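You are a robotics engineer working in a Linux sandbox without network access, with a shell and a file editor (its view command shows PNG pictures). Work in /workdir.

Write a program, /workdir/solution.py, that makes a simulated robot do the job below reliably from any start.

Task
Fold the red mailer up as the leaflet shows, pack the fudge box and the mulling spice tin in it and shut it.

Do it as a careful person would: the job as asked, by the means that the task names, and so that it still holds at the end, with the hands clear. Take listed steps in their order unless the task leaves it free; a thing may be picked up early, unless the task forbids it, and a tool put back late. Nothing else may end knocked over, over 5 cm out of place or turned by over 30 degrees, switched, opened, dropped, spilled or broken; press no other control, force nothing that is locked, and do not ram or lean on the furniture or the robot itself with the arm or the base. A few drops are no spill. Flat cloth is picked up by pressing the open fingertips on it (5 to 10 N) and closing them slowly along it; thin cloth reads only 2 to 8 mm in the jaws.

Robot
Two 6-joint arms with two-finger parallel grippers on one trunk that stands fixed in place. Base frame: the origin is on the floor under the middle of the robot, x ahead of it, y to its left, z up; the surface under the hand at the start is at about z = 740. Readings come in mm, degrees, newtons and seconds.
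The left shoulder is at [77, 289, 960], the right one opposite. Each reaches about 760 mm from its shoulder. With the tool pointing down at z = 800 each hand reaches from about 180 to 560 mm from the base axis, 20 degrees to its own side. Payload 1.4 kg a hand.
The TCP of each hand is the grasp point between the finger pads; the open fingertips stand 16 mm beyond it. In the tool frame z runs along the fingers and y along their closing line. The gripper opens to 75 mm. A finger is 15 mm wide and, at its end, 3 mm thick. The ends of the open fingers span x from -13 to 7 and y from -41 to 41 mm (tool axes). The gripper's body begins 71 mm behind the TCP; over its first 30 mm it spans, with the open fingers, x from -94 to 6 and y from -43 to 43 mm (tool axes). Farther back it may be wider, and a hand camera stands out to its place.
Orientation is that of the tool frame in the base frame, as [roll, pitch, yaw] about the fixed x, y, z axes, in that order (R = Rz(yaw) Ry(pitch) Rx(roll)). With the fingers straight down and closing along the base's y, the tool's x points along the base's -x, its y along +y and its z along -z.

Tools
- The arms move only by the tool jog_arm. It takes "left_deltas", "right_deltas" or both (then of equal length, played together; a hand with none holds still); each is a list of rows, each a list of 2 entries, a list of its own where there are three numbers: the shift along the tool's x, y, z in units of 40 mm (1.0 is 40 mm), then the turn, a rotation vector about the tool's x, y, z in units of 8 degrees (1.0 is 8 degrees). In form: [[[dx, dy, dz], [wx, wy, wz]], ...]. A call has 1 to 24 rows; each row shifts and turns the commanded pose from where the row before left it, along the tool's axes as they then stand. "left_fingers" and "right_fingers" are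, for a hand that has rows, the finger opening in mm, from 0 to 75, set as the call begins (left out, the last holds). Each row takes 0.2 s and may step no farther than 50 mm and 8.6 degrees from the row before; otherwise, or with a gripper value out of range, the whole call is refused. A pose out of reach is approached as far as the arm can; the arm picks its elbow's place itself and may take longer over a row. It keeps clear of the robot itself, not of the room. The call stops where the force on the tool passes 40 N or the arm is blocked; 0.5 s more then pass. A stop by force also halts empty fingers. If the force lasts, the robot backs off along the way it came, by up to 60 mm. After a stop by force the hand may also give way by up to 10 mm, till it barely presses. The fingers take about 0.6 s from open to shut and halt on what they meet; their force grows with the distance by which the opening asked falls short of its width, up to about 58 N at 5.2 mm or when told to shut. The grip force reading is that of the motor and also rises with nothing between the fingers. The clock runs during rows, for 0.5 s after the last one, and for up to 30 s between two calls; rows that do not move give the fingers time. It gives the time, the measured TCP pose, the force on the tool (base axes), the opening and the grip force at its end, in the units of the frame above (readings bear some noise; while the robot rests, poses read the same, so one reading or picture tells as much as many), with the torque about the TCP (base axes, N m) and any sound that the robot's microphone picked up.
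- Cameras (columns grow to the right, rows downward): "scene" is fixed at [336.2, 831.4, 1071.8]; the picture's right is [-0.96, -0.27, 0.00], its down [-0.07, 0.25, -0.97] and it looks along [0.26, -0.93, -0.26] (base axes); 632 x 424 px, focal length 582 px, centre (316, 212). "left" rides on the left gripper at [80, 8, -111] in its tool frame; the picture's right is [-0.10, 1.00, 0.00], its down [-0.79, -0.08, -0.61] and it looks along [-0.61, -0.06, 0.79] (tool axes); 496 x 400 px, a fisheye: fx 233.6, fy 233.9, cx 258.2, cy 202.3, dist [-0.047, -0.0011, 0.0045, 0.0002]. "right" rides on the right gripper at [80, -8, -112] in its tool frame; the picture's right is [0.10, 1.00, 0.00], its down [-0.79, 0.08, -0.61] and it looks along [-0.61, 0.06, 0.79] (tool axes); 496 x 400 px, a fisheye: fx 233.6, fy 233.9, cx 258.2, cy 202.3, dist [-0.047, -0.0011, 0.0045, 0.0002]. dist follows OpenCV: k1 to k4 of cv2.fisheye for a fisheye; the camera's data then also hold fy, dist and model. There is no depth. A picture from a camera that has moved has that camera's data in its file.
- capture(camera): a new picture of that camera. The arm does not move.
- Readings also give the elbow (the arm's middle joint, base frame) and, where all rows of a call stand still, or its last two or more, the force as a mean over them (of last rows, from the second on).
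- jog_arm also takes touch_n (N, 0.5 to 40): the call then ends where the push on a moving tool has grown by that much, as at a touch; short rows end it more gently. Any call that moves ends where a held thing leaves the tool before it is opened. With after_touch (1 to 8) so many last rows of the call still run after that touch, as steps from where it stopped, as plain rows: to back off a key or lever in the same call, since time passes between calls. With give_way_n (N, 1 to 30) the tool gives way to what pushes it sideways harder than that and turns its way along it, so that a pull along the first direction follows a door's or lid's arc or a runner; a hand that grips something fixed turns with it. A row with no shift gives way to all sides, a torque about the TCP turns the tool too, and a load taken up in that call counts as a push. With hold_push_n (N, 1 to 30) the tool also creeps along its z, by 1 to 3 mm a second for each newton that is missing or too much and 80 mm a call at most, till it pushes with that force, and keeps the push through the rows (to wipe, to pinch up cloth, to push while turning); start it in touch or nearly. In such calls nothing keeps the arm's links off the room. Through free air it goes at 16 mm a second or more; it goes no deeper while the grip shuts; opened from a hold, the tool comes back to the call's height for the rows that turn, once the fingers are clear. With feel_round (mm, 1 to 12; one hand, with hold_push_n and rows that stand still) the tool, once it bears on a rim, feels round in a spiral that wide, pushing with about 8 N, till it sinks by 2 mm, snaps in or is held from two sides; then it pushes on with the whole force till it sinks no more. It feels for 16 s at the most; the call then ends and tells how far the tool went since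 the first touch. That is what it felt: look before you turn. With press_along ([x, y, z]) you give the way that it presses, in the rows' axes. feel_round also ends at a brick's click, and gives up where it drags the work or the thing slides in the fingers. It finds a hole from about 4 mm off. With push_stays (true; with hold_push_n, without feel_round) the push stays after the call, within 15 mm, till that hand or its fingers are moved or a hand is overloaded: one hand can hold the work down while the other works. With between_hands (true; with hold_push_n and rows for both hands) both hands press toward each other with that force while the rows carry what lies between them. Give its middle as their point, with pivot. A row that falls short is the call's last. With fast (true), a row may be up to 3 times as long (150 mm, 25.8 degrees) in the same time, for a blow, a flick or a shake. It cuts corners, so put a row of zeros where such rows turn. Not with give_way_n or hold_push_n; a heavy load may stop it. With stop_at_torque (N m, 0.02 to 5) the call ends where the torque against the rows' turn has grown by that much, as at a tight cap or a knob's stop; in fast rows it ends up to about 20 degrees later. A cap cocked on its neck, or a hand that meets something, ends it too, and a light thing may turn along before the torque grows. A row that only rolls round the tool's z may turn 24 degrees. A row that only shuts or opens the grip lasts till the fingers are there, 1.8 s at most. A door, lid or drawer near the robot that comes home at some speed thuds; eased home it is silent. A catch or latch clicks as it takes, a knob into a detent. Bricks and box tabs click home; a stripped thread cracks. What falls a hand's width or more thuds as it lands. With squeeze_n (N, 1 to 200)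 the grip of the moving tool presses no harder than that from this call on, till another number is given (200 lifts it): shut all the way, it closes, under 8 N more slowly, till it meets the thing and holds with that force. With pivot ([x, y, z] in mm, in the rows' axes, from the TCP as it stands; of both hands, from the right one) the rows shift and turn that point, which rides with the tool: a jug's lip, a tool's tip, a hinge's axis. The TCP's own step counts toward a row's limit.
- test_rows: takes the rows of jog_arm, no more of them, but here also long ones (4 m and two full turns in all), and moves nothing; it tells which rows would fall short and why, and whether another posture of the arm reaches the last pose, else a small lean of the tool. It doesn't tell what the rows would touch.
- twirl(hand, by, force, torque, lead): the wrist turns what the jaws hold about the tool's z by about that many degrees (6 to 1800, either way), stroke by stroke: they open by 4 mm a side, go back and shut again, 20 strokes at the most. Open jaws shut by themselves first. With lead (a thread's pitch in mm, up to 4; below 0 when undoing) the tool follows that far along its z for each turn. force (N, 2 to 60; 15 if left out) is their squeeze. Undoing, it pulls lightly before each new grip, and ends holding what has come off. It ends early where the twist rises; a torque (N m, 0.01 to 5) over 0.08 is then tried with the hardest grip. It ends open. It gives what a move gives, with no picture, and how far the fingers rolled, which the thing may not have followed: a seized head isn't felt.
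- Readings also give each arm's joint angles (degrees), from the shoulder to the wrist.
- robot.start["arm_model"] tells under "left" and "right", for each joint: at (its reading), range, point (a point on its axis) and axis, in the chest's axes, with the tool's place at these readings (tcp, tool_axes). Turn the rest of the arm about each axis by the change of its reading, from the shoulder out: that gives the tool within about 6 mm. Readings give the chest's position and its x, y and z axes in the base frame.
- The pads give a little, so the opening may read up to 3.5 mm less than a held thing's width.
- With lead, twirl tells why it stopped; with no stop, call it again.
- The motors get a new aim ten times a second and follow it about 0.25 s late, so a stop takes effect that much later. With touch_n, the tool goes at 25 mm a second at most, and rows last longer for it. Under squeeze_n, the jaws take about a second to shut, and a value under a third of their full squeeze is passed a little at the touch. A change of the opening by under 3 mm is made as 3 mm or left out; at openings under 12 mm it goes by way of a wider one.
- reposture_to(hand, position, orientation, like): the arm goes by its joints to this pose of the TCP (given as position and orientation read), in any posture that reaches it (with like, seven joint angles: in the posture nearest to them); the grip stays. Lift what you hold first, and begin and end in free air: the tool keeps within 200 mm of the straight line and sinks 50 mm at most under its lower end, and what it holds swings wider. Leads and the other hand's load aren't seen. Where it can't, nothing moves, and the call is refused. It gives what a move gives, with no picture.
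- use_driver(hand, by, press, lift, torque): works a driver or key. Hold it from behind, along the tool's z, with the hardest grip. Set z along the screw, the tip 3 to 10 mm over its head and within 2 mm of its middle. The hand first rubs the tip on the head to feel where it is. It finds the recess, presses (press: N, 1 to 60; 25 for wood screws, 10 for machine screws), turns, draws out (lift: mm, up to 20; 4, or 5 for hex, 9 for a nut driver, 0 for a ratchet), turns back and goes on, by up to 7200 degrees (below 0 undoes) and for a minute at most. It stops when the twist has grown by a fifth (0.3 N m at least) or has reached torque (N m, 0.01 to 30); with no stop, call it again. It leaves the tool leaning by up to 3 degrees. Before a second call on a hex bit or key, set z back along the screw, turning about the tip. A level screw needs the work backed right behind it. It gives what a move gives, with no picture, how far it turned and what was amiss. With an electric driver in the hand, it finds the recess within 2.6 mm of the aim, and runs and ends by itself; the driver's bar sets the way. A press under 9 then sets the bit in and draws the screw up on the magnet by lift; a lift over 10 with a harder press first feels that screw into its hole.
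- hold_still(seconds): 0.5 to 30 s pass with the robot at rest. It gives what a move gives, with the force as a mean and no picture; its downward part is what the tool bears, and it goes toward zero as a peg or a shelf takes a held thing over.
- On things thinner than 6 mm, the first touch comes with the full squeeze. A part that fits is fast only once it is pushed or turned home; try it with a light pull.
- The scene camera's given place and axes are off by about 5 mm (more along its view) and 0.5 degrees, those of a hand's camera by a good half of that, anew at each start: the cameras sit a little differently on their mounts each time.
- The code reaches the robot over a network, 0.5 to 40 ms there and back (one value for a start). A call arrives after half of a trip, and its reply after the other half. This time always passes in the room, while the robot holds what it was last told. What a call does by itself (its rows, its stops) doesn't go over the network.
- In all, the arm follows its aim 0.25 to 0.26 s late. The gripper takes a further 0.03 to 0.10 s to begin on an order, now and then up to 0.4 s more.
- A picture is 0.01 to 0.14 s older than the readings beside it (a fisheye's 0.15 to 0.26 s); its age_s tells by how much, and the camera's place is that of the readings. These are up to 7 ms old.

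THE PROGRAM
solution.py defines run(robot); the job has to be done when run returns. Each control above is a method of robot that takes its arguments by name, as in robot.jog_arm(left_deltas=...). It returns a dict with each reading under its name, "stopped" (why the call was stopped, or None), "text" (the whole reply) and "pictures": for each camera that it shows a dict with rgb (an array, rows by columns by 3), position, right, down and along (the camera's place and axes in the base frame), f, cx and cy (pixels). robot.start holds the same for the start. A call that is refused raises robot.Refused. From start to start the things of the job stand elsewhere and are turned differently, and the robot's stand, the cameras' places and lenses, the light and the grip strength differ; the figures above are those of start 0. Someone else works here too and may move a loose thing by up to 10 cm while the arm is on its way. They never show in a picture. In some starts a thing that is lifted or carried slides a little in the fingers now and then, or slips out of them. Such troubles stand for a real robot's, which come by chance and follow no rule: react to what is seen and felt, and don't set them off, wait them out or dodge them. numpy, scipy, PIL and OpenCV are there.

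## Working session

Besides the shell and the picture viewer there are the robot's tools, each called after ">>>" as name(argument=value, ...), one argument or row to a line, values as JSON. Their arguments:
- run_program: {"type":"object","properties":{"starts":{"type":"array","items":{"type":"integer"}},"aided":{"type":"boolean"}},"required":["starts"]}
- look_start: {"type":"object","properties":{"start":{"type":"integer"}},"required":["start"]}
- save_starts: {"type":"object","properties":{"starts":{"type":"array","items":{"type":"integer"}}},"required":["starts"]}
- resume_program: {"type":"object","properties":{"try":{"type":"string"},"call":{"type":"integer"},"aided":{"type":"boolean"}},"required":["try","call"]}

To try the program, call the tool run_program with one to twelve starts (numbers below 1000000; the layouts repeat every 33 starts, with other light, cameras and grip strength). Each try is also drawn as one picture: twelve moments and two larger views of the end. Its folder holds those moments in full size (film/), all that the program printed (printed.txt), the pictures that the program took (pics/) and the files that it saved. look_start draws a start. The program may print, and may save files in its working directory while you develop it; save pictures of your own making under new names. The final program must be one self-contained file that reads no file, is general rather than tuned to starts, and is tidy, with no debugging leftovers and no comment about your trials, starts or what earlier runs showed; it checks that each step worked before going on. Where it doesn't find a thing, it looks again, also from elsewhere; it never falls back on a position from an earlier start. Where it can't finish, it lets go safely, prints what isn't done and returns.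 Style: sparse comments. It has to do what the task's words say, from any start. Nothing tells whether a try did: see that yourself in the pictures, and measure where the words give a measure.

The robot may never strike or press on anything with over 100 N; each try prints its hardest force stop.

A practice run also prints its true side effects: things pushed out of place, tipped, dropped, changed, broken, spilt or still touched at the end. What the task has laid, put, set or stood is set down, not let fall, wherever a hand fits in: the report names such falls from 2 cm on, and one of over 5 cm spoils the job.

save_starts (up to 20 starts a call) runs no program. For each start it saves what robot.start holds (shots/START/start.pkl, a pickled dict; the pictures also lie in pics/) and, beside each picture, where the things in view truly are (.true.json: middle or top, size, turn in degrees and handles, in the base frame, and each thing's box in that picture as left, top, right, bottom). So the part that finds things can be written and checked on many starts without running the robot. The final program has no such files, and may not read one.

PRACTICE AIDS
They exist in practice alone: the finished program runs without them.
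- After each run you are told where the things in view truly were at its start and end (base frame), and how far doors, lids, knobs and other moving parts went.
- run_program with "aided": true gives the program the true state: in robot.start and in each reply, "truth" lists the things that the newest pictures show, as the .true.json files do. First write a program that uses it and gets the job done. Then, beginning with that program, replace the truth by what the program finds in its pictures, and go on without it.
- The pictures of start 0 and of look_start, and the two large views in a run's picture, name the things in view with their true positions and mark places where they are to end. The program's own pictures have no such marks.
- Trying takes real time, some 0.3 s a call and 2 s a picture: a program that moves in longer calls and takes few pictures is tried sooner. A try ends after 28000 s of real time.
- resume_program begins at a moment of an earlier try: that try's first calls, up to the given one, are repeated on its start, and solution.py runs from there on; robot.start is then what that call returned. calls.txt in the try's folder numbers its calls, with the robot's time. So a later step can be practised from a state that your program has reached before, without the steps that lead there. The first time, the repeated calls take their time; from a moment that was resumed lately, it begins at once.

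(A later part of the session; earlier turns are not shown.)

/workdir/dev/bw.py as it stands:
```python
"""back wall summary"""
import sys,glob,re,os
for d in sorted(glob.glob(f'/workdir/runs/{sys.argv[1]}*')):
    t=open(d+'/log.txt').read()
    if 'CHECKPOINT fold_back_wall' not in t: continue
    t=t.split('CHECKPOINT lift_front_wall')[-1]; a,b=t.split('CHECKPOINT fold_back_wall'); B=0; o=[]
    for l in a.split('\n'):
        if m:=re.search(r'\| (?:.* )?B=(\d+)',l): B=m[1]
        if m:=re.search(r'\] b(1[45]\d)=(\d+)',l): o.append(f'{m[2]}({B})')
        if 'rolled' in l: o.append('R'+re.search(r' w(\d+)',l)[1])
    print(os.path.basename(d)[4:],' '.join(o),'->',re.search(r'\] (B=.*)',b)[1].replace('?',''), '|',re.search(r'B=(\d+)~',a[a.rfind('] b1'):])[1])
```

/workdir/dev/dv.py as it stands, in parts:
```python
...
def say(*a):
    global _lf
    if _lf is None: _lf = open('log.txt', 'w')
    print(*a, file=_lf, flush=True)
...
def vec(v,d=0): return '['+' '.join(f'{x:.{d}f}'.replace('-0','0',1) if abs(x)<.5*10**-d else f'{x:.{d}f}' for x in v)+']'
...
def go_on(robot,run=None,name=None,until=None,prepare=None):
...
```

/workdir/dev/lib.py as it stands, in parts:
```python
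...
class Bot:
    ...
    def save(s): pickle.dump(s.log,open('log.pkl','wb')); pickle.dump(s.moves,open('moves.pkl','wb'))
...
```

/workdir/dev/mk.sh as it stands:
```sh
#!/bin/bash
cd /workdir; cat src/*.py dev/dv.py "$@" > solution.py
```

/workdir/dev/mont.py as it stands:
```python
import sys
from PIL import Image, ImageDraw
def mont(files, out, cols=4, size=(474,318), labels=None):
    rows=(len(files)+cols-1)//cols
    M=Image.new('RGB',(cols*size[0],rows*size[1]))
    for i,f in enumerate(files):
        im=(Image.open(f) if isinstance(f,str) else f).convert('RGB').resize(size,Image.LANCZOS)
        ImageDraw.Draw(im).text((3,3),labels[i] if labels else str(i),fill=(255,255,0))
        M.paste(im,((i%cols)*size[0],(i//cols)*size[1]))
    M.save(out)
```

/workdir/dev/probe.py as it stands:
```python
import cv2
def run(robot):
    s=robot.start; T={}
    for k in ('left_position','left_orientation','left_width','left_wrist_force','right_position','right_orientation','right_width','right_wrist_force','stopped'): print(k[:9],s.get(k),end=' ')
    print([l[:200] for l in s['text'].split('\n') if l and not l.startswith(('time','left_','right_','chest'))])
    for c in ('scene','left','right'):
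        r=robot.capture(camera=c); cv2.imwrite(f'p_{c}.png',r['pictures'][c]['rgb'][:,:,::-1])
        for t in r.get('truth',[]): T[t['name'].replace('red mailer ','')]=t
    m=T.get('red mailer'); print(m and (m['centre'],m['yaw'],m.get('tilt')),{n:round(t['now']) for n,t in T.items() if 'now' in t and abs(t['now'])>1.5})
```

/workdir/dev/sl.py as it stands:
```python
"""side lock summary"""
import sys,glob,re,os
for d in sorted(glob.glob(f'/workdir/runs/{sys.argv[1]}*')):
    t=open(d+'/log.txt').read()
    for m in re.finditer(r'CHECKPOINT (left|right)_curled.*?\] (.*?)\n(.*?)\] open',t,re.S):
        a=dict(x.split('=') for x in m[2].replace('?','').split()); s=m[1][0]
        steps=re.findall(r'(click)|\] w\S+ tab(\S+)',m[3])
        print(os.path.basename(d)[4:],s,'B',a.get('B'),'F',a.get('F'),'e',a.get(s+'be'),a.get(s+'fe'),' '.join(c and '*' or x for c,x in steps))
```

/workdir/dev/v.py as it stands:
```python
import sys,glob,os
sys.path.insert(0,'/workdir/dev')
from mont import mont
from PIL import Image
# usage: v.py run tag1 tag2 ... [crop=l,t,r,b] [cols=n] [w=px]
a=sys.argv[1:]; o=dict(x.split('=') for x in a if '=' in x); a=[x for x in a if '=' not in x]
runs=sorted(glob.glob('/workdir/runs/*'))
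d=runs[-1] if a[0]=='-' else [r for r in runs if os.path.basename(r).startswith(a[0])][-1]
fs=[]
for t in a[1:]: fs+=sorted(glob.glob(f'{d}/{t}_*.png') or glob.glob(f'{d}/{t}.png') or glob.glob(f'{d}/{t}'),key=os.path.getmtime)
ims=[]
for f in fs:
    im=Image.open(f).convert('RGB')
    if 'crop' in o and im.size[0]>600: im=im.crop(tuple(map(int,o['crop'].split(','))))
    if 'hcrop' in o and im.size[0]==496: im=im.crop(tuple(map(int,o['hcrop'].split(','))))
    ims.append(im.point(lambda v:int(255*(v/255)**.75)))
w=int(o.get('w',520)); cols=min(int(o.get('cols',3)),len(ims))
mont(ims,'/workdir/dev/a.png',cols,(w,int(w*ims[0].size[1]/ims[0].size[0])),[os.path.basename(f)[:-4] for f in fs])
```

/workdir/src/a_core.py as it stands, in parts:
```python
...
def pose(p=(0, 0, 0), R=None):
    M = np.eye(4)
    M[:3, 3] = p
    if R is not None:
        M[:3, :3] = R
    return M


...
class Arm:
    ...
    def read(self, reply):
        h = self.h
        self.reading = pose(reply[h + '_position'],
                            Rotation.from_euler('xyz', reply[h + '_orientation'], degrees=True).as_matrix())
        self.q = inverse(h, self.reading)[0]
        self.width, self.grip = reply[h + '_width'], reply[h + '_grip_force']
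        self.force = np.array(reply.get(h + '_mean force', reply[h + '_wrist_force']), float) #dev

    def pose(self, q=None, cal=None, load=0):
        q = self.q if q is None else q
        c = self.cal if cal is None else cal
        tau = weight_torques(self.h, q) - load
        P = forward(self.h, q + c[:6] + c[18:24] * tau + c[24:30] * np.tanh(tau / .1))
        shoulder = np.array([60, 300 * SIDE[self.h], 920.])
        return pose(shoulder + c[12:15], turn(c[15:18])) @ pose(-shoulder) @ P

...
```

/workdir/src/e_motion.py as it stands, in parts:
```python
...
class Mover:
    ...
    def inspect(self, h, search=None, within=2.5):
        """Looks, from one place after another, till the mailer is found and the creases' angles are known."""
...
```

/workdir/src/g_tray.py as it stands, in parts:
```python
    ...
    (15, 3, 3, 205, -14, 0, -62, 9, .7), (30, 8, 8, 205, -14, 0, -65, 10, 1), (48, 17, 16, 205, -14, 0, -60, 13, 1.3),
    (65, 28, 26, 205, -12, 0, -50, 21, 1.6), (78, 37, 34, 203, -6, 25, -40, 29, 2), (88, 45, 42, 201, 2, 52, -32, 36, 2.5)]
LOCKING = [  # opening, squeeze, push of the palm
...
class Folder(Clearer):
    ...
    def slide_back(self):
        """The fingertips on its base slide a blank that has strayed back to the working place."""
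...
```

```bash
cd /workdir; tar czf bak/src_098.tgz src; python dev/sm.py 098 | grep -v "^     " | cut -c1-330; python dev/sl.py 098 | cut -c1-150; python dev/bw.py 098 | cut -c1-150
```

```text
098_start33002 s:18 sba:41 lob:78 lfw:100 fbw:153 ffw:170 fre:202 fle:227 fls:268 frs:309 <N338> <N340> <N342> <N344> pb:360 ft:373 fw:435 s:467
098_start33015 s:19 sba:43 lob:80 lfw:106 fbw:160 ffw:177 fre:207 fle:232 fls:273 frs:314 pb:340 ft:358 fw:421 s:457
098_start33017 s:20 sba:42 lob:70 lfw:94 fbw:130 ffw:147 fre:180 fle:204 fls:240 <B246> frs:285 pb:315 ft:331 fw:391 s:423
098_start33018 s:20 sba:48 lob:95 lfw:122 fbw:155 ffw:172 fre:204 fle:228 fls:269 frs:308 pb:335 ft:350 fw:411 s:443
098_start33021 s:20 sba:42 lob:70 lfw:96 fbw:132 ffw:149 fre:184 fle:207 fls:245 frs:284 pb:316 ft:329 fw:389 s:427
098_start33022 s:20 sba:45 lob:91 lfw:118 fbw:195 ffw:212 fre:247 fle:271 fls:308 frs:345 pb:377 ft:394 fw:459 s:495
098_start33023 s:14 sba:36 lob:55 lfw:78 fbw:126 ffw:143 fre:177 fle:201 fls:240 frs:284 pb:313 ft:329 fw:388 s:422
098_start33024 s:20 sba:49 lob:86 lfw:111 fbw:150 ffw:167 fre:199 fle:222 fls:260 frs:299 pb:333 ft:346 fw:405 s:439
098_start33026 s:19 sba:41 lob:69 lfw:92 fbw:145 ffw:162 fre:196 fle:221 fls:258 frs:299 pb:329 ft:344 fw:403 s:439
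098_start33028 s:19 sba:46 lob:92 lfw:118 fbw:173 ffw:190 fre:221 fle:245 fls:282 frs:322 pb:355 ft:372 fw:431 s:463
098_start33031 s:20 sba:46 lob:83 lfw:96 fbw:133 ffw:165 fre:194 fle:219 fls:257 frs:297 pb:325 ft:340 fw:400 s:432
098_start33032 s:19 sba:44 {57 (right hand): the force on the tool passe} lob:83 lfw:110 fbw:146 ffw:163 fre:196 fle:220 fls:267 frs:307 pb:339 ft:358 fw:417 s:452
start33002 l B 87 F 91 e 90 90 61.3,5.6 72.1,3.5 87.0,2.6 87.0,2.6 87.0,2.6 87.0,2.6 87.1,2.4 * * 85.8,0.5 85.8,0.5
start33002 r B 88 F 91 e 90 90 61.4,4.7 74.6,3.5 * * 85.9,1.5 85.8,0.8
start33015 l B 86 F 91 e 90 90 60.5,5.6 71.4,3.5 86.9,3.1 86.9,3.0 87.0,2.5 87.1,2.4 87.0,2.1 * * 86.2,0.5 85.7,0.6
start33015 r B 88 F 91 e 90 90 61.7,4.5 72.0,3.5 * * 86.6,1.9 85.8,0.7
start33017 l B 86 F 88 e 90 92 62.9,4.6 73.0,3.5 * * 87.0,1.7 85.8,1.6
start33017 r B 88 F 89 e 90 90 61.3,4.7 70.0,3.6 84.6,3.1 84.8,3.1 84.9,3.1 87.0,2.6 86.9,2.0 * * 86.8,0.7 85.7,0.7
start33018 l B 86 F 90 e 90 90 62.6,4.4 73.9,3.5 84.9,3.1 85.1,3.1 85.2,3.1 87.0,2.9 86.9,1.9 * * 86.3,0.7 85.7,0.7
start33018 r B 88 F 90 e 90 90 60.6,5.0 71.3,3.5 * * 87.0,1.8 85.7,0.6
start33021 l B 86 F 91 e 90 90 62.5,4.4 71.9,3.5 85.6,3.1 87.1,2.4 * * 87.0,1.8 85.8,0.7
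start33021 r B 88 F 91 e 90 90 61.4,5.2 71.2,3.5 85.7,3.1 87.0,2.6 * * 87.0,1.6 85.8,0.6
start33022 l B 86 F 91 e 90 90 61.5,5.0 70.8,3.5 85.5,3.1 87.0,3.0 87.0,2.7 87.0,2.6 * * 86.9,1.9 85.7,1.3
start33022 r B 88 F 91 e 90 90 61.3,4.7 70.2,3.5 84.5,3.2 84.7,3.1 * * 86.9,1.8 85.8,1.2
start33023 l B 86 F 90 e 90 90 60.2,5.2 73.6,3.6 * * 86.7,1.8 85.7,0.6
start33023 r B 88 F 90 e 90 90 60.0,5.4 73.9,3.4 86.9,2.0 * * 86.9,1.9 85.8,0.8
start33024 l B 86 F 90 e 90 90 59.6,5.6 71.5,3.5 87.0,2.7 87.0,2.7 * * 87.0,1.7 85.7,0.8
start33024 r B 88 F 91 e 90 90 60.8,4.9 68.8,3.5 * * 86.9,1.5 85.7,0.7
start33026 l B 86 F 91 e 90 90 63.6,4.0 72.2,3.5 85.2,3.1 85.2,3.1 85.3,3.1 87.0,2.9 * * 86.9,1.8 85.8,0.7
start33026 r B 88 F 91 e 91 90 61.6,4.7 72.1,3.5 87.0,2.0 87.0,2.0 * * 87.0,1.8 85.8,0.6
start33028 l B 86 F 91 e 90 90 61.9,4.6 71.1,3.5 85.4,3.1 87.0,2.9 87.0,2.5 86.9,2.4 * * 87.0,1.9 85.8,0.7
start33028 r B 88 F 91 e 90 90 59.7,6.3 70.7,3.5 85.6,3.1 85.7,3.1 * * 87.0,1.4 85.7,0.8
start33031 l B 85 F 91 e 90 90 61.3,4.9 71.3,3.5 87.1,3.2 87.1,3.1 * * 87.0,1.7 86.4,0.7
start33031 r B 88 F 91 e 90 90 59.7,5.4 71.2,3.5 86.9,1.9 * * 86.9,1.9 85.7,0.7
start33032 l B 86 F 91 e 90 90 61.5,5.2 73.5,3.5 87.0,2.5 87.1,2.5 87.0,2.4 87.0,2.4 87.0,2.2 * * 85.7,0.6 85.7,0.6
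start33032 r B 88 F 91 e 90 90 62.2,4.5 70.5,3.5 * * 86.9,1.7 85.7,0.8
start33002 R40 R55 144(144) 149(149) 158(159) 160(161) -> B=88 F=32 lbe=-37 L=-9 rbe=-37 | 87
start33015 R46 R60 145(145) 149(150) 157(159) 159(161) -> B=88 F=32 lbe=-37 L=-9 rbe=-37 | 88
start33017 R57 142(144) 147(150) 155(160) 156(160) -> B=88 F=34 lbe=-38 L=-10 rbe=-38 | 87
start33018 R55 144(144) 149(150) 158(159) 160(161) -> B=87 F=33 lbe=-37 L=-9 rbe=-37 | 87
start33021 R55 144(145) 149(149) 157(159) 160(161) -> B=87 F=32 lbe=-38 L=-9 rbe=-38 | 87
start33022 R43 R40 R55 143(144) 147(149) 156(158) 158(161) -> B=87 F=30 lbe=-37 L=-10 rbe=-37 | 87
start33023 R52 R56 144(144) 148(149) 157(159) 159(161) -> B=87 F=34 lbe=-38 L=-10 rbe=-38 | 87
start33024 R61 145(145) 151(150) 159(159) 160(160) -> B=87 F=32 lbe=-36 L=-8 rbe=-36 | 88
start33026 R30 R59 143(145) 147(150) 156(159) 157(159) -> B=88 F=31 lbe=-38 L=-9 rbe=-38 | 87
start33028 R43 R56 144(145) 149(150) 157(159) 159(161) -> B=88 F=33 lbe=-38 L=-10 rbe=-38 | 88
start33031 R59 144(144) 148(149) 157(159) 158(161) -> B=87 F=21 lbe=-38 L=-9 rbe=-38 | 86
start33032 R61 144(145) 150(151) 159(160) 159(160) -> B=88 F=32 lbe=-38 L=-9 rbe=-38 | 88
```

```bash
cd /workdir && for d in runs/098*; do echo $d $(sed -n '/_curled/,/CHECKPOINT fold/p' $d/log.txt | grep look | sed -E 's/.*look (.) (\S+) (\S+) s([0-9]+) d\[(\S+) (\S+) (\S+) \S+ \S+ (\S+)\].*/\1:\3 s\4 (\5 \6 \7 \8)/' | cut -c1-60); done; sed -n '/left_curled/,/CHECKPOINT fold_left_side/p' runs/098_start33017/log.txt | cut -c1-170;  sed -n '/_curled/,/CHECKPOINT fold/p' runs/098_start33022/log.txt | grep -v CHECKP| cut -c1-170
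```

```text
runs/098_start33002 l:132/3/145 s4 (-2.8 -0.4 -1.8 0.0) l:264/5/286 s7 (-3.6 3.1 2.2 0.0) r:106/1/115 s0 (1.3 -0.1 -1.3 0.1) r:208/3/227 s3 (1.4 0.0 -0.3 0.1)
runs/098_start33015 l:126/5/135 s7 (-1.5 -0.3 -2.9 -0.1) l:257/6/279 s6 (-2.4 2.1 3.2 -0.1) r:85/6/99 s0 (0.3 -0.3 -2.0 0.1) r:180/1/198 s1 (1.2 -0.2 -1.1 0.1)
runs/098_start33017 l:113/1/144 s41 (-2.7 -5.1 -23.5 -0.8) l:256/7/277 s14 (-8.1 6.0 1.3 -0.2) r:83/7/102 s0 (0.9 0.3 1.3 0.0) r:171/0/194 s1 (0.6 0.0 -1.1 0.0)
runs/098_start33018 l:127/5/141 s4 (0.9 -0.2 -1.4 -0.1) l:257/10/284 s6 (-3.0 3.0 3.4 0.0) r:101/3/110 s0 (1.3 -0.1 -1.1 0.1) r:220/6/244 s8 (3.2 0.1 0.5 0.1)
runs/098_start33021 l:137/2/147 s5 (-2.5 -0.5 -1.5 0.0) l:263/7/284 s6 (-1.7 1.4 2.2 0.0) r:85/1/104 s1 (2.5 -0.6 -2.4 0.1) r:163/1/183 s1 (1.1 -0.2 -0.8 0.1)
runs/098_start33022 l:125/5/140 s4 (-0.7 -0.4 -1.4 0.0) l:268/8/293 s7 (-3.5 2.9 3.1 -0.2) r:97/2/110 s0 (1.6 0.0 -0.8 0.1) r:192/3/211 s5 (1.9 -0.2 -0.7 0.0)
runs/098_start33023 l:115/5/134 s4 (-2.5 -0.7 -2.9 0.0) l:258/8/287 s4 (-1.5 1.0 1.7 -0.1) r:93/1/105 s0 (0.1 -0.3 -1.7 0.1) r:178/0/210 s1 (-0.6 -0.2 -1.5 0.0)
runs/098_start33024 l:124/3/134 s9 (-0.9 -0.7 -3.1 0.0) l:254/6/281 s7 (-4.4 3.7 3.0 -0.1) r:92/3/105 s2 (-1.7 -0.7 -4.0 0.2) r:165/2/201 s1 (0.9 -0.2 -1.7 0.1)
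runs/098_start33026 l:127/7/141 s7 (-0.7 -0.4 -2.8 0.0) l:269/4/291 s8 (-4.8 3.3 3.9 -0.3) r:95/2/105 s1 (3.5 -0.3 -2.3 0.0) r:177/1/199 s1 (0.6 -0.2 -0.7 0.0)
runs/098_start33028 l:125/6/139 s7 (-0.7 0.0 -1.5 -0.1) l:272/6/295 s6 (-3.0 2.5 3.1 -0.2) r:104/3/114 s0 (3.0 0.1 -1.4 0.1) r:191/3/212 s4 (1.6 -0.3 -0.7 0.0)
runs/098_start33031 l:125/4/136 s2 (-1.9 -0.6 -1.6 0.0) l:272/6/305 s11 (-3.1 2.9 2.0 0.0) r:94/4/116 s1 (0.0 0.0 -1.6 0.1) r:172/1/202 s1 (1.3 -0.4 -1.5 0.0)
runs/098_start33032 l:119/4/137 s5 (-1.2 -0.7 -2.0 0.0) l:263/7/289 s5 (-2.1 1.7 2.6 -0.1) r:88/5/107 s1 (2.0 -0.4 -2.6 0.1) r:159/3/178 s2 (1.3 -0.6 -3.2 0.1)
CHECKPOINT left_curled 098_start33017 229 t=388 cpu=24 {'cap': (50, 50), 'jog': (179, 561)} [400 -5 -89] B=86 F=88 lbe=90 lfe=92 li=51 lo=90 lt=98 L=-10? rbe=86 rfe=89
[230] w36.0/200 tab62.9,4.6 l:[-70 25 12] e[7 -1 1] f[0 0 -4] w36.0 | li=60 | [7.0 17.3 -5.4]
[231] look l ok 113/1/144 s41 d[-2.7 -5.1 -23.5 0.2 4.7 -0.8] F=92~1(88) lbe=85~1(90) li=57~3(60) | [-3.3 0.6 -0.6]
[232] w22.0/200 tab73.0,3.5 l:[-84 7 7] e[0 -19 -4] f[0 0 -3] w22.4 g8 | lfe=90 li=88 lt=80 | [-2.6 2.5 -1.3]
   ! 233 ['heard: click, click', 'stopped in row 5 (left hand): the held thing left the tool; '] [-2 2 2] [0 -1 1]
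[236] w9.3/200 tab87.0,1.7 l:[-90 11 8] e[0 -15 -3] f[0 0 -3] w9.4 g4 | B=88 li=99 lt=81 | [-2.1 4.7 -1.1]
[237] w18.0/200 tab85.8,1.6 l:[-92 11 7] e[-2 -15 -4] f[0 0 -22] w18.2 | li=97 | [-2.1 4.7 -1.1]
[237] open    l:[-92 11 7] e[-2 -15 -4] f[0 0 -22] w18.2 |  | [-2.1 4.7 -1.1]
[240] look l ok 256/7/277 s14 d[-8.1 6.0 1.3 0.4 0.6 -0.2] lt=90~2(83) li=90~2(96) | [-3.5 -1.9 0.2]
CHECKPOINT fold_left_side 098_start33017 240 t=404 cpu=24 {'cap': (52, 52), 'jog': (186, 609), 'rep': (2, 5)} [422 -16 -94] B=88 F=88 lbe=90 lfe=90 li=96 lo=90 lt=83 L=-1
[297] w36.0/200 tab61.5,5.0 l:[-80 20 10] e[-3 -6 -1] f[0 0 -4] w36.1 | li=59 | [3.2 10.2 -0.7]
[298] look l ok 125/5/140 s4 d[-0.7 -0.4 -1.4 0.0 0.2 0.0] lbe=86~1(90) | [3.3 9.1 -0.5]
[299] w22.0/200 tab70.8,3.5 l:[-85 21 10] e[-1 -5 -1] f[0 0 -3] w24.2 g20 | li=79 lt=86 | [3.5 9.2 -0.5]
[300] w9.3/200 tab85.5,3.1 l:[-91 21 12] e[-1 -5 1] f[0 0 -3] w10.1 g6 | li=109 lt=69 | [4.1 9.3 -1.0]
[301] w0.0/13 tab87.0,3.0 l:[-90 21 12] e[0 -5 1] f[0 0 -3] w8.7 g24 |  | [4.1 9.3 -1.0]
[302] w0.0/13 tab87.0,2.7 l:[-92 21 11] e[-2 -5 0] f[0 0 -22] w8.7 g23 | li=107 lt=73 | [4.1 9.3 -1.0]
[303] w0.0/18 tab87.0,2.6 l:[-89 21 12] e[1 -5 1] f[0 0 -4] w8.7 g24 |  | [4.0 9.3 -1.0]
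   ! 304 ['heard: click, click']
[304] w0.0/18 tab86.9,1.9 l:[-93 19 7] e[-3 -7 -4] f[0 0 -28] w9.0 g24 | li=100 lt=80 | [4.1 9.4 -1.0]
[305] w18.0/200 tab85.7,1.3 l:[-87 23 13] e[3 -3 2] f[0 0 -22] w17.5 | li=94 lt=86 | [4.1 9.4 -1.0]
[305] open    l:[-87 23 13] e[3 -3 2] f[0 0 -22] w17.5 |  | [4.1 9.4 -1.0]
[308] look l ok 268/8/293 s7 d[-3.5 2.9 3.1 0.5 0.6 -0.2] lt=90~2(86) li=90~2(93) | [5.7 8.7 -0.2]
[334] w36.0/200 tab61.3,4.7 r:[79 21 9] e[2 -5 -2] f[0 0 -4] w36.1 | ri=58 | [4.8 10.3 0.5]
[335] look r ok 97/2/110 s0 d[1.6 0.0 -0.8 0.0 -0.5 0.1] lt=90~1(86) li=90~1(94) rt=96~3(99) | [4.3 10.2 0.0]
[336] w22.0/200 tab70.2,3.5 r:[84 22 11] e[0 -4 0] f[0 0 -3] w24.6 g17 | ri=79 rt=86 | [3.5 10.4 0.0]
[337] w9.3/200 tab84.5,3.2 r:[90 23 12] e[0 -3 1] f[0 0 -3] w10.8 g8 | ri=109 rt=69 | [2.7 10.8 0.2]
[338] w0.0/13 tab84.7,3.1 r:[89 22 11] e[-1 -4 0] f[0 0 -3] w10.8 g8 |  | [2.7 10.8 0.2]
   ! 339 ['heard: click, click']
[339] w0.0/13 tab86.9,1.8 r:[87 20 8] e[-3 -6 -3] f[0 0 -22] w9.0 g18 | ri=100 rt=81 | [2.8 10.7 0.3]
[340] w18.0/200 tab85.8,1.2 r:[84 20 9] e[-6 -6 -2] f[0 0 -22] w17.5 | ri=93 rt=86 | [2.7 10.7 0.3]
[340] open    r:[84 20 9] e[-6 -6 -2] f[0 0 -22] w17.5 |  | [2.7 10.7 0.3]
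[342] look r ok 192/3/211 s5 d[1.9 -0.2 -0.7 0.1 -0.2 0.0] lt=90~1(86) li=90~1(94) rt=90~2(87) | [1.6 10.4 0.0]
```

```bash
cd /workdir && sed -n '/CHECKPOINT fold_left_ears/,/left_curled/p' runs/098_start33017/log.txt | cut -c1-200; sed -n '/CHECKPOINT set_both/,/CHECKPOINT lay_out/p' runs/098_start33032/log.txt | cut -c1-260 | head -20
```

```text
CHECKPOINT fold_left_ears 098_start33017 204 t=355 cpu=23 {'cap': (46, 46), 'jog': (158, 474)} [403 -1 -90] B=67 F=86 lbe=84 lfe=90 L=-10? rbe=86 rfe=89
[205] held    r:[40 -59 38] e[0 0 1] f[0 0 -6] w2.4 g32 |  | [-3.9 -3.1 0.3]
[206] held    r:[39 -57 38] e[-1 0 1] f[0 0 -6] w2.4 g32 | F=90 | [-3.9 -3.1 0.3]
[208] look l ok 239/9/263 s2 d[0.0 -0.1 -0.4 -0.1 0.0 0.0]  | [-4.0 -3.5 0.4]
[210] upright l:[-83 56 19] e[-3 -5 -9] f[0 -4 0] w0.0 g36 | B=92 F=92 | [-6.1 -8.1 2.6] tilt2
[213] look l ok 253/17/286 s5 d[5.2 14.9 10.3 1.9 -1.1 0.7]  | [-6.2 -3.5 0.3]
[215] look l ok 263/8/284 s1 d[0.1 -0.2 0.1 0.0 0.0 0.1]  | [-6.0 -3.5 0.2]
[216] tipped  l:[-258 -14 28] e[0 0 0] w0.0 g36 r:[41 -56 44] e[-2 -2 0] f[0 0 -4] w2.4 g32 | B=88 F=91 ro=6 | [-3.2 -1.8 -0.7] tilt6
[220] look l ok 209/17/271 s8 d[-0.3 -4.3 -5.9 -1.1 0.6 -0.3] lt=1~2(4) li=1~2(4) | [-6.5 -2.2 0.3]
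[221] s15     l:[-202 -15 31] e[-1 -1 0] f[0 0 1] w0.0 g36 | li=7 lo=13 lt=8 ro=1 | [-6.4 -2.2 0.3]
[222] s30     l:[-185 -14 63] e[0 0 -2] f[1 0 1] w0.0 g36 | lo=29 | [-6.4 -2.2 0.3]
[223] s48     l:[-148 -14 96] e[1 0 1] f[1 0 0] w0.0 g36 | lo=57 | [-6.4 -2.1 0.3]
[224] s65     l:[-102 -13 104] e[1 -1 0] f[1 0 -1] w0.0 g36 | B=86 lbe=89 lo=84 | [-6.4 -2.2 0.3]
[225] s78     l:[-73 -12 89] e[-2 -6 -4] f[1 0 -2] w24.8 | lbe=90 li=11 lo=90 lt=41 | [-6.4 -2.2 0.3]
[226] s88     l:[-44 4 97] e[9 2 21] f[0 0 -2] w51.4 | lbe=96 lfe=99 lt=48 | [2.5 9.7 -5.1]
[227] z38     l:[-89 20 40] e[6 6 2] f[0 0 -2] w49.0 | F=88 lbe=90 lfe=93 lt=98 | [7.4 17.7 -5.7]
[228] z28     l:[-88 21 31] e[7 1 3] f[0 0 -2] w46.2 | li=32 | [7.4 17.7 -5.7]
[229] z19     l:[-86 23 19] e[9 -2 0] f[0 0 -2] w40.2 | li=51 | [7.2 17.5 -5.6]
CHECKPOINT left_curled 098_start33017 229 t=388 cpu=24 {'cap': (50, 50), 'jog': (179, 561)} [400 -5 -89] B=86 F=88 lbe=90 lfe=92 li=51 lo=90 lt=98 L=-10? rbe=86 rfe=89
CHECKPOINT set_both_aside 098_start33032 44 t=82 cpu=9 {'cap': (13, 15), 'jog': (31, 69)} [367 -139 -94] 
drag 4 of 4
[47] look r ok 153/1/163 s10 d[-0.4 -1.2 -0.9 0.4 -0.1 0.1]  | [1.1 -4.3 0.2]
[52] look r ok 231/0/237 s2 d[14.4 -5.8 -4.4 -0.1 -0.2 0.3]  | [0.3 -3.8 0.4]
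[53] look l ok 216/2/237 s10 d[-3.1 0.2 1.0 0.0 -0.1 0.2]  | [1.9 -4.5 0.3]
drag 9 of 14
[56] look r ok 206/1/226 s2 d[-0.2 0.5 0.1 -0.1 -0.1 0.1]  | [1.6 -4.4 0.2]
   ! 57 ['stopped in row 5 (right hand): the force on the tool passed its limit at 40 N (the readings are from after the stop); the commanded pose is now the measured one'] [0 0 1] [0 1 -1]
[63] look r ok 196/1/222 s6 d[-48.8 24.0 15.8 0.4 7.2 -9.9]  | [-3.2 -4.2 0.3]
[64] look l ok 227/1/266 s2 d[1.7 0.9 0.9 0.0 -0.2 0.2]  | [-2.6 -3.4 0.1]
drag 8 of 8
[67] look r ok 146/1/166 s3 d[0.9 0.2 -0.6 0.0 0.1 0.0]  | [-2.8 -3.3 0.1]
[72] look r ok 126/0/136 s3 d[4.7 5.4 12.9 -0.4 10.1 -4.1]  | [-7.3 -1.4 0.2]
[73] look l ok 214/0/243 s6 d[3.1 0.1 0.6 -0.1 -0.2 0.1]  | [-5.4 -1.3 0.0]
drag 3 of 3
[76] look r ok 124/0/135 s4 d[-0.7 0.6 -0.2 -0.2 0.0 0.0]  | [-5.1 -1.8 0.0]
[81] look r ok 147/0/154 s1 d[-4.8 3.8 4.2 0.0 1.1 -1.1]  | [-4.6 -2.5 0.2]
[82] look l ok 218/4/276 s4 d[1.8 -0.8 0.1 0.1 -0.1 0.1]  | [-3.8 -2.0 0.0]
CHECKPOINT lay_out_blank 098_start33032 83 t=136 cpu=11 {'cap': (25, 25), 'jog': (56, 142), 'rep': (2, 2)} [380 -152 4] 
```

```bash
cd /workdir && for k in s78 s88 z38; do grep -h "\] $k " runs/098*/log.txt | awk '{$1="";print}' | sed 's/f\[[^]]*\]//' | cut -c1-100 | grep " l:" ; done; grep -h "\] s88 " runs/098*/log.txt runs/088*/log.txt runs/086*/log.txt| awk '{$1="";print}' | sed -E 's/.*(.):.* e(\[[^]]*\]).*\| (.*) \|.*/\1\2 \3/' | awk '{z=$3; gsub("]","",z); if (z+0>8) print}'
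```

```text
 s78 l:[-73 -12 89] e[-2 -6 -4]  w24.8 | li=12 lo=90 lt=40 | [-2.1 2.2 -0.6]
 s78 l:[-74 -13 86] e[-3 -7 -6]  w25.0 | li=13 lo=90 lt=39 | [0.1 4.6 -1.1]
 s78 l:[-73 -12 89] e[-2 -6 -4]  w24.8 | lbe=90 li=11 lo=90 lt=41 | [-6.4 -2.2 0.3]
 s78 l:[-73 -12 89] e[-2 -6 -4]  w25.0 | lbe=90 li=13 lo=90 lt=36 | [-2.5 -8.8 -0.4]
 s78 l:[-75 -12 86] e[-4 -6 -7]  w25.0 | li=13 lo=90 lt=40 | [-0.2 3.6 -0.6]
 s78 l:[-75 -12 89] e[-4 -6 -4]  w25.1 | li=13 lo=90 lt=34 | [2.9 9.7 -0.4]
 s78 l:[-73 -12 88] e[-2 -6 -5]  w24.8 | li=11 lo=90 lt=41 | [-0.7 -8.0 -0.1]
 s78 l:[-75 -12 86] e[-4 -6 -7]  w25.1 | li=13 lo=90 lt=38 | [2.4 10.1 -1.2]
 s78 l:[-73 -13 87] e[-2 -7 -6]  w24.8 | lbe=90 li=12 lo=90 lt=41 | [-1.8 -10.0 -0.4]
 s78 l:[-77 -12 85] e[-6 -6 -8]  w24.8 | lbe=90 li=12 lo=90 lt=38 | [-2.4 5.6 -0.3]
 s78 l:[-73 -13 87] e[-2 -7 -6]  w24.8 | lbe=90 li=12 lo=90 lt=40 | [0.0 3.8 -0.2]
 s78 l:[-74 -10 86] e[-3 -4 -6]  w25.1 | lbe=90 li=13 lo=90 lt=38 | [2.4 -3.7 -0.6]
 s88 l:[-55 -6 70] e[-1 -8 -6]  w52.0 | lt=82 | [-2.0 2.1 -0.6]
 s88 l:[-56 -7 67] e[-3 -9 -10]  w52.1 | li=11 lt=86 | [0.3 4.6 -1.1]
 s88 l:[-44 4 97] e[9 2 21]  w51.4 | lbe=96 lfe=99 lt=48 | [2.5 9.7 -5.1]
 s88 l:[-55 -8 66] e[-2 -10 -10]  w52.1 | li=11 lt=87 | [-2.5 -8.7 -0.4]
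 s88 l:[-56 -3 69] e[-2 -5 -7]  w52.1 | li=10 lt=83 | [0.1 3.6 -0.7]
 s88 l:[-57 -5 68] e[-3 -7 -8]  w52.0 | li=11 lt=83 | [2.9 9.9 -0.4]
 s88 l:[-54 -6 69] e[0 -8 -8]  w52.1 | lt=84 | [-0.7 -8.0 -0.1]
 s88 l:[-56 -5 69] e[-3 -7 -7]  w52.1 | li=10 lt=82 | [2.4 10.1 -1.2]
 s88 l:[-54 -5 69] e[-1 -7 -7]  w52.0 | lt=83 | [-1.8 -9.8 -0.4]
 s88 l:[-56 -4 70] e[-3 -6 -7]  w52.0 | li=10 lt=82 | [-2.5 5.6 -0.3]
 s88 l:[-57 -10 66] e[-3 -12 -10]  w52.1 | li=11 lt=86 | [0.1 3.8 -0.3]
 s88 l:[-56 -3 70] e[-2 -5 -6]  w52.1 | li=10 lt=83 | [2.3 -3.7 -0.6]
 z38 l:[-98 7 34] e[-3 -7 -4]  w49.1 | li=17 lt=99 | [-1.9 2.1 -0.6]
 z38 l:[-97 9 36] e[-2 -5 -2]  w49.1 | li=17 lt=97 | [0.3 5.0 -1.2]
 z38 l:[-89 20 40] e[6 6 2]  w49.0 | F=88 lbe=90 lfe=93 lt=98 | [7.4 17.7 -5.7]
 z38 l:[-95 8 34] e[0 -6 -4]  w49.2 | li=16 lt=99 | [-2.4 -8.8 -0.5]
 z38 l:[-98 11 35] e[-3 -3 -3]  w49.1 | li=16 lt=99 | [0.2 3.6 -0.8]
 z38 l:[-97 11 35] e[-2 -3 -3]  w49.2 | li=15 lt=99 | [2.9 9.9 -0.4]
 z38 l:[-97 10 34] e[-2 -4 -4]  w49.1 | li=18 lt=99 | [-0.6 -7.6 -0.3]
 z38 l:[-97 11 37] e[-2 -3 -1]  w49.1 | li=14 lt=98 | [2.3 9.9 -1.3]
 z38 l:[-96 10 35] e[-1 -4 -3]  w49.1 | li=18 lt=97 | [-1.7 -9.8 -0.5]
 z38 l:[-96 11 36] e[-1 -3 -2]  w49.0 | li=14 lt=99 | [-2.5 5.6 -0.3]
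 z38 l:[-97 7 34] e[-2 -7 -4]  w49.1 | li=25 lt=92 | [0.2 3.9 -0.3]
 z38 l:[-95 10 36] e[0 -4 -2]  w49.2 | li=15 lt=98 | [2.4 -3.7 -0.6]
l[9 2 21] lbe=96 lfe=99 lt=48
```

```bash
cd /workdir && cp dev/probe.py solution.py
```

```text
(no output)
```

>>> resume_program(
  try="098_start33017",
  call=226,
  aided=true,
)

```text
start 33017: the program ran to its end; ended at 383 s after 3 calls; force stops 0; side effects: gift box front is still touched; gift box left side is still touched; gift box left inner is still touched; picture: runs/099_start33017/film.png
truly, at the start (base frame, mm): red mailer middle [406.0, -27.0, 741.0], turned -52.0 degrees; fudge box middle [382.0, 317.0, 749.0], turned 80.0 degrees; red mailer inside top [409.0, -24.0, 743.0], turned -52.0 degrees; mulling spice tin middle [506.0, -385.0, 749.0], turned 130.0 degrees; red mailer left inner wall middle [286.0, 126.0, 741.0], turned to 0.0 degrees (shut 90.0, open 0.0); red mailer left wall top middle [307.0, 99.0, 741.0], turned to 0.0 degrees (shut 90.0, open 0.0); red mailer left outer wall middle [328.0, 72.0, 741.0], turned to -0.0 degrees (shut 90.0, open 0.0); red mailer left back ear middle [403.0, 117.0, 741.0], turned to 0.0 degrees (shut 90.0, open 0.0); red mailer left front ear middle [266.0, 10.0, 741.0], turned to -0.0 degrees (shut 90.0, open 0.0); red mailer left lid wing middle [478.0, 164.0, 741.0], turned to 0.0 degrees (shut 90.0, open 0.0); red mailer back wall middle [475.0, 28.0, 741.0], turned to -0.0 degrees (shut 90.0, open 0.0); red mailer front wall middle [337.0, -81.0, 741.0], turned to 0.0 degrees (shut 90.0, open 0.0); red mailer lid middle [543.0, 81.0, 741.0], turned to -0.0 degrees (shut 90.0, open 0.0); red mailer tuck flap middle [608.0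, 132.0, 741.0], turned to -0.0 degrees (shut 90.0, open 0.0); red mailer right back ear middle [545.0, -64.0, 741.0], turned to 0.0 degrees (shut 90.0, open 0.0); red mailer right outer wall middle [483.0, -125.0, 741.0], turned to -0.0 degrees (shut 90.0, open 0.0)
truly, at the end (base frame, mm): red mailer middle [410.0, -7.0, 741.0], turned -94.0 degrees; fudge box middle [397.0, 484.0, 749.0], turned -179.0 degrees; mulling spice tin middle [403.0, -477.0, 749.0], turned -179.0 degrees; red mailer left inner wall middle [414.0, 53.0, 825.0], turned to 11.1 degrees (shut 90.0, open 0.0); red mailer left wall top middle [416.0, 82.0, 807.0], turned to 48.2 degrees (shut 90.0, open 0.0); red mailer front wall middle [353.0, -3.0, 773.0], turned to 89.2 degrees (shut 90.0, open 0.0); red mailer right front ear middle [372.0, -95.0, 772.0], turned to 89.3 degrees (shut 90.0, open 0.0); red mailer left front ear middle [383.0, 81.0, 772.0], turned to 99.0 degrees (shut 90.0, open 0.0); red mailer left outer wall middle [416.0, 85.0, 773.0], turned to 90.6 degrees (shut 90.0, open 0.0); red mailer left back ear middle [449.0, 78.0, 773.0], turned to 95.5 degrees (shut 90.0, open 0.0); red mailer left lid wing middle [491.0, 92.0, 858.0], turned to 0.1 degrees (shut 90.0, open 0.0); red mailer right back ear middle [437.0, -101.0, 773.0], turned to 86.2 degrees (shut 90.0, open 0.0); red mailer right outer wall middle [401.0, -132.0, 742.0], turned to 0.5 degrees (shut 90.0, open 0.0); red mailer back wall middle [468.0, -11.0, 773.0], turned to 86.2 degrees (shut 90.0, open 0.0); red mailer lid middle [484.0, -12.0, 858.0], turned to -10.5 degrees (shut 90.0, open 0.0); red mailer right wall top middle [399.0, -167.0, 742.0], turned to 0.9 degrees (shut 90.0, open 0.0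)
truly, parts that move: red mailer left inner wall turns from 90 (shut) to 0 (open) degrees: 0 at the start, -0.1 to 11.2 on the way, 11.1 at the end; red mailer left wall top turns from 90 (shut) to 0 (open) degrees: 0 at the start, -0.1 to 48.2 on the way, 48.2 at the end; red mailer left outer wall turns from 90 (shut) to 0 (open) degrees: -0 at the start, -0.1 to 90.6 on the way, 90.6 at the end; red mailer left back ear turns from 90 (shut) to 0 (open) degrees: 0 at the start, -77.2 to 161.9 on the way, 95.5 at the end; red mailer left front ear turns from 90 (shut) to 0 (open) degrees: -0 at the start, -8 to 172 on the way, 99 at the end; red mailer left lid wing turns from 90 (shut) to 0 (open) degrees: 0 at the start, 0 to 0.1 on the way, 0.1 at the end; red mailer back wall turns from 90 (shut) to 0 (open) degrees: -0 at the start, -0 to 161 on the way, 86.2 at the end; red mailer front wall turns from 90 (shut) to 0 (open) degrees: 0 at the start, 0 to 141.4 on the way, 89.2 at the end
left_posi [398.7, 74.4, 825.1] left_orie [-140.9, 33.8, -167.1] left_widt 51.4 left_wris [-4.8, 4.1, 13.5] right_pos [346.0, -44.6, 792.2] right_ori [179.3, 36.2, -91.9] right_wid 2.8 right_wri [0.2, -1.5, 11.2] stopped None ["left joints allow a turn about the tool's z of: [150.0, -80.0]"]
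([410.0, -7.0, 741.0], -94.0, 0) {'left inner wall': 11, 'left wall top': 48, 'front wall': 89, 'right front ear': 89, 'left front ear': 99, 'left outer wall': 91, 'left back ear': 96, 'right back ear': 86, 'back wall': 86, 'lid': -10}
```

```bash
cd /workdir && python dev/v.py 099 p_scene crop=250,110,410,270 w=520 && cp dev/a.png dev/b.png && python dev/v.py 099 p_left p_right w=640 && python -c "
from PIL import Image
a=Image.open('/workdir/dev/b.png');b=Image.open('/workdir/dev/a.png');c=Image.new('RGB',(a.width+b.width,max(a.height,b.height)));c.paste(a,(0,0));c.paste(b,(a.width,0));c.save('/workdir/dev/a.png')"
```

```text
(no output)
```

View /workdir/dev/a.png

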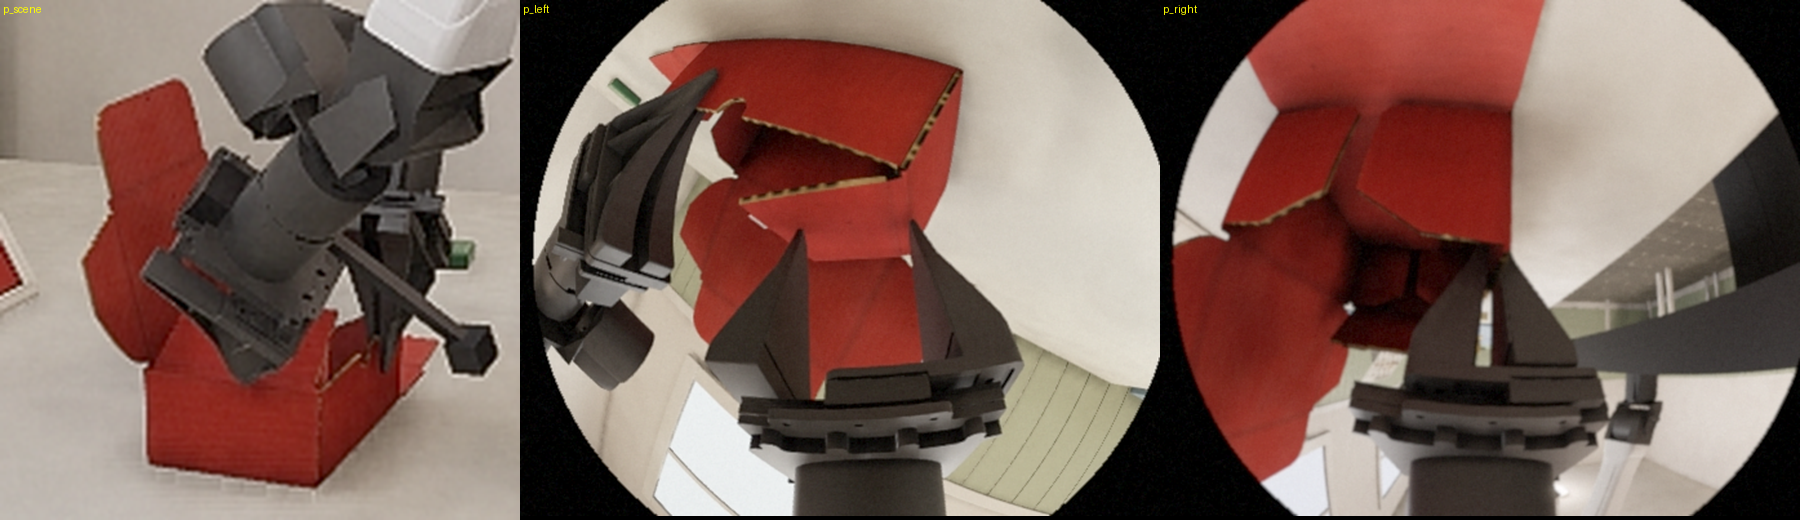

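```bash
cd /workdir && python - <<'E'
p='src/g_tray.py'; t=open(p).read()
t=t.replace("""    (65, 28, 26, 205, -12, 0, -50, 21, 1.6), (78, 37, 34, 203, -6, 25, -40, 29, 2), (88, 45, 42, 201, 2, 52, -32, 36, 2.5)]""",
"""    (65, 28, 26, 205, -12, 0, -50, 21, 1.6), (78, 37, 34, 203, -6, 25, -37, 29, 2), (80, 38, 35, 202, -2, 45, -30, 33, 2),
    (88, 45, 42, 201, 4, 55, -29, 36, 2.5)]""")
open(p,'w').write(t)
E
sed -n '/CHECKPOINT fold_right_side/,/CHECKPOINT pack_both/p' runs/098_start33002/log.txt | cut -c1-190; sed -n '/^class Clearer/,$p' src/f_items.py | head -0; sed -n 1,110p src/h_lid.py
```

```text
CHECKPOINT fold_right_side 098_start33002 309 t=514 cpu=28 {'cap': (60, 62), 'jog': (243, 820), 'rep': (6, 17)} [407 -3 -90] B=89? F=90 lbe=90 lfe=90 li=88 lo=90 lt=92 L=-9? rbe=90 rfe=90 ri
[313] item fudge [400 478 -1] e1.6 18 z0 off[-4 0 -1]
[315] picked  l:[-480 -5 2] e[1 -2 -2] w41.0 g11 |  | [0.2 0.1 -0.9]
[317] above   l:[0 1 32] e[0 -2 -3] w41.0 g10 |  | [0.2 0.2 -1.0]
[322] down    l:[0 3 9] e[0 0 0] w41.0 g10 |  | [0.2 0.2 -1.0]
[326] look l ok 221/0/232 s3 d[-1.6 -0.6 0.5 0.2 0.3 -0.6]  | [-0.5 -0.4 -0.4]
[326] item fudge [408 -8 91] e1.4 18 z3 off[1 -1 0]
[329] item mulli [399 -482 -1] e2.2 18 z0 off[2 2 -1]
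[331] picked  r:[477 -7 2] e[-2 -1 -2] w47.6 g17 |  | [-0.4 -0.3 -0.3]
   ! 332 ['stopped in row 23 (right hand): the held thing left the tool'] [0 1 0] [2 1 0]
[334] above   r:[203 -21 83] e[0 0 0] w0.0 g7 |  | [-0.5 -0.3 -0.3]
[338] look r ok 199/3/209 s2 d[0.3 1.8 1.4 0.0 0.2 -0.1]  | [-2.3 -0.9 -0.2]
[338] item mulli NOT SEEN
[340] look r ok 248/3/258 s4 d[-0.7 -0.4 0.3 -0.2 0.2 -0.2]  | [-2.0 -0.8 0.0]
[340] item mulli NOT SEEN
[342] look r ok 255/1/262 s11 d[-0.8 1.4 0.9 -0.2 -0.2 0.2]  | [-1.8 -0.3 -0.2]
[342] item mulli NOT SEEN
[344] look r ok 122/0/143 s2 d[0.0 -0.6 0.1 0.1 0.1 0.1]  | [-1.9 -0.1 -0.2]
[344] item mulli NOT SEEN
[350] item mulli [384 -203 88] e2.0 18 z0 off[-1 0 -1]
[352] picked  r:[198 -22 2] e[1 0 -2] w47.8 g18 |  | [-1.8 -0.1 -0.1]
[354] above   r:[5 1 55] e[0 1 1] w47.8 g17 |  | [-1.9 -0.1 -0.2]
[355] down    r:[5 0 28] e[1 0 0] w47.8 g17 |  | [-1.9 0.0 -0.2]
[359] look r ok 219/1/227 s2 d[0.1 0.8 1.2 0.0 0.0 0.1]  | [-3.2 0.0 -0.2]
[359] item mulli [404 -8 88] e2.3 18 z21 off[-2 2 -1]
CHECKPOINT pack_both 098_start33002 360 t=619 cpu=32 {'cap': (70, 70), 'jog': (282, 932), 'rep': (8, 18)} [407 -6 -90] B=89? F=90? lbe=90 lfe=90 li=88 lo=90 lt=92 L=-9? rbe=90 rfe=90 ri=89 r


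# ---------------------------------------------------------------- packing and shutting

TRAY_VIEWS = [((10, -12, 105), (0, 0, 9)), ((105, -12, 150), (0, 0, 9)), ((0, -20, 125), (-90, 0, 12)),
              ((-20, -12, 105), (0, -15, 15))]
LID = ('lid', 'tuck flap')
TUCK_REST = 54
WING_WAY = [  # the wing's angle, place of the pushing fingertip along and before the lid, opening
    (15, 120, 8, 12), (35, 115, 24, 29), (55, 106, 34, 39), (75, 95, 40, 45), (95, 80, 41, 46), (115, 65, 38, 43),
    (135, 54, 30, 35), (150, 48, 22, 26), (165, 45, 13, 15)]
SHUT_WAY = [  # lid, tuck flap, push toward the hinge
    (35, 94, 3), (38, 102, 2.8), (42, 110, 2.5), (47, 116, 2.2), (52, 116, 2), (61, 116, 2), (69, 114, 2)]
PRESS_WAY = [(79, 62, 3, 3), (85, 62, 3, 4), (91, 62, 3, 6), (91, 62, 3, 12)]  # lid, opening, the hand's tilt, push


def fingertip(k, opening):
    """Tool point of the finger on the tuck flap (0) or on the lid (1)."""
    return np.array([0, (.5 - k) * opening, 16])


def pinch_way(tilt):
    return rot('x', tilt) @ tilted(0, -12, 0)


class Packer(Folder):
    """Packs the tray and shuts its lid."""

    def __init__(self, robot):
        super().__init__(robot)
        self.packed = {}

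    def find_near(self, view, name, place):
        """By the tray a thing may also lie in it, on the other thing or against a wall."""
        if not self.locked or norm((place - self.B[:3, 3])[:2]) > 170:
            return super().find_near(view, name, place)
        for other in self.packed.values():
            over = lambda p: (np.abs(apply(inv(self.B @ other['place']), p)) < np.divide(other['size'], 2) + 6)[:2].all()
            if item := find_item(view, name, over, TABLE + 3 + other['size'][2]):
                return item
        return find_item(view, name, lambda p: norm((p - place)[:2]) < 200, TABLE + 3)

    def look_into_tray(self, h, name):
        for p, way in TRAY_VIEWS:
            with suppress(Trouble):
                self.reach(h, mirrored(OUT[h], p, way), 75)
            self.eye.look(h)
            item = self.find_near(self.eye.view, name, self.B[:3, 3])
            report_item(self, name, item) #dev
            if item and item['doubt'] < 3.6:
                return dict(item, place=inv(self.B) @ item['pose'])

    def stowed(self, item):
        return (np.abs(apply(inv(self.B) @ item['pose'], item_corners(item['size']))) < [97, 67, 66]).all()

    def put_in(self, h, name):
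        """Lays a thing in the middle of the tray; tells whether it stayed in the fingers all the way."""
        below = list(self.packed.values())
        s, floor = OUT[h], 3 + sum(item['size'][2] for item in below)
        x, y = np.clip(below[0]['place'][:2, 3], [-30, -16], [30, 8]) if below else (0, 3)

        def bed(item, G):
            R = rot('z', 180 * (s * G[0, 0] < 0))
            tilt = 9 - np.degrees(R[1] @ G[:3, 2])  # the hand leans away from the lid
            return pose([x, y, floor + item['size'][1] * abs(tilt) / 115], rot('x', tilt) @ R)

        def room_to_turn(item, G):
            return item['floor'] == TABLE or abs(gap(item['pose'], self.B @ bed(item, G))[5]) < 110

        G, item = self.pick(h, name, room_to_turn)
        P, width, from_table = self.hands.arm[h].goal, item['size'][1], item['floor'] == TABLE
        M, high = bed(item, G), 25 if self.stowed(item) else 88 - floor
        Q, beside = M @ G, self.B @ pose([s * 200 - x, -20, 0]) @ M
        if from_table:
            way = level_way(h, G, item['pose'], beside[:2, 3], [yaw_of(beside)]) + [raised(beside @ G, high)]
        else:
            way = [raised(P, 25 if self.stowed(item) else 75)]
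        carried = self.carry(h, way + [self.B @ raised(Q, high), self.B @ raised(Q, 25)], item)
        show(self, 'above', [h]) #dev
        if carried:
            self.hands.settle(h, within=2)
            self.go(h, raised(Q, -1), step=6)
            show(self, 'down', [h]) #dev
            carried = self.holds(h, width)
        self.hands.grip(h, width + 7, squeeze_n=200)
        P = self.aim(h)
        self.go(h, [raised(P, 30), raised(P, max(35, 120 - P[2, 3]))])
        self.eye.moved(2, 1)
        return carried

    def pack(self, name):
        """A thing that has slipped out of the fingers is taken up again and laid properly."""
        h = self.hand_for[name]
        for tries in range(6):
            laid = False
            with suppress(Trouble):
                laid = name in self.lying and self.put_in(h, name)
            item = self.look_into_tray(h, name)
            if item and self.stowed(item) and (laid or tries > 1):
                self.lying.pop(name, None)
                self.packed[name] = item
                return self.rest(h)
            if item:
                self.lying[name] = item
            self.place_of(name)
        raise Trouble('the %s does not get into the mailer' % name)

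    def pack_both(self):
        self.rest(*HANDS)
        for name in ITEMS:
```

```bash
cd /workdir && grep -n "WORK_BLANK" src/*.py | head; cat > dev/r2.py <<'E'
def stray(W):
    global WORK_BLANK
    keep=WORK_BLANK
    WORK_BLANK=pose([25,-100,0])@keep
    W.slide_back(); W.inspect('right'); say('STRAYED', vec(W.eye.x[60:63]))
    WORK_BLANK=keep
def run(robot): go_on(robot,'098_start33021','lift_front_wall','fold_front_wall',stray)
E
dev/mk.sh dev/r2.py; grep "CHECKPOINT lift_front" runs/098_start33021/log.txt | cut -c1-60
```

```text
src/f_items.py:5:WORK_BLANK = planar(385, -155, 5)
src/f_items.py:274:            off, middle = gap(self.B, WORK_BLANK), apply(self.B, MIDDLE)
src/f_items.py:278:                self.drag(WORK_BLANK)
src/f_items.py:280:                yaw = yaw_of(self.B) if middle[0] > 400 else yaw_of(WORK_BLANK)
src/g_tray.py:105:            shift = (WORK_BLANK - self.B)[:3, 3]
CHECKPOINT lift_front_wall 098_start33021 96 t=175 cpu=13 {'
```

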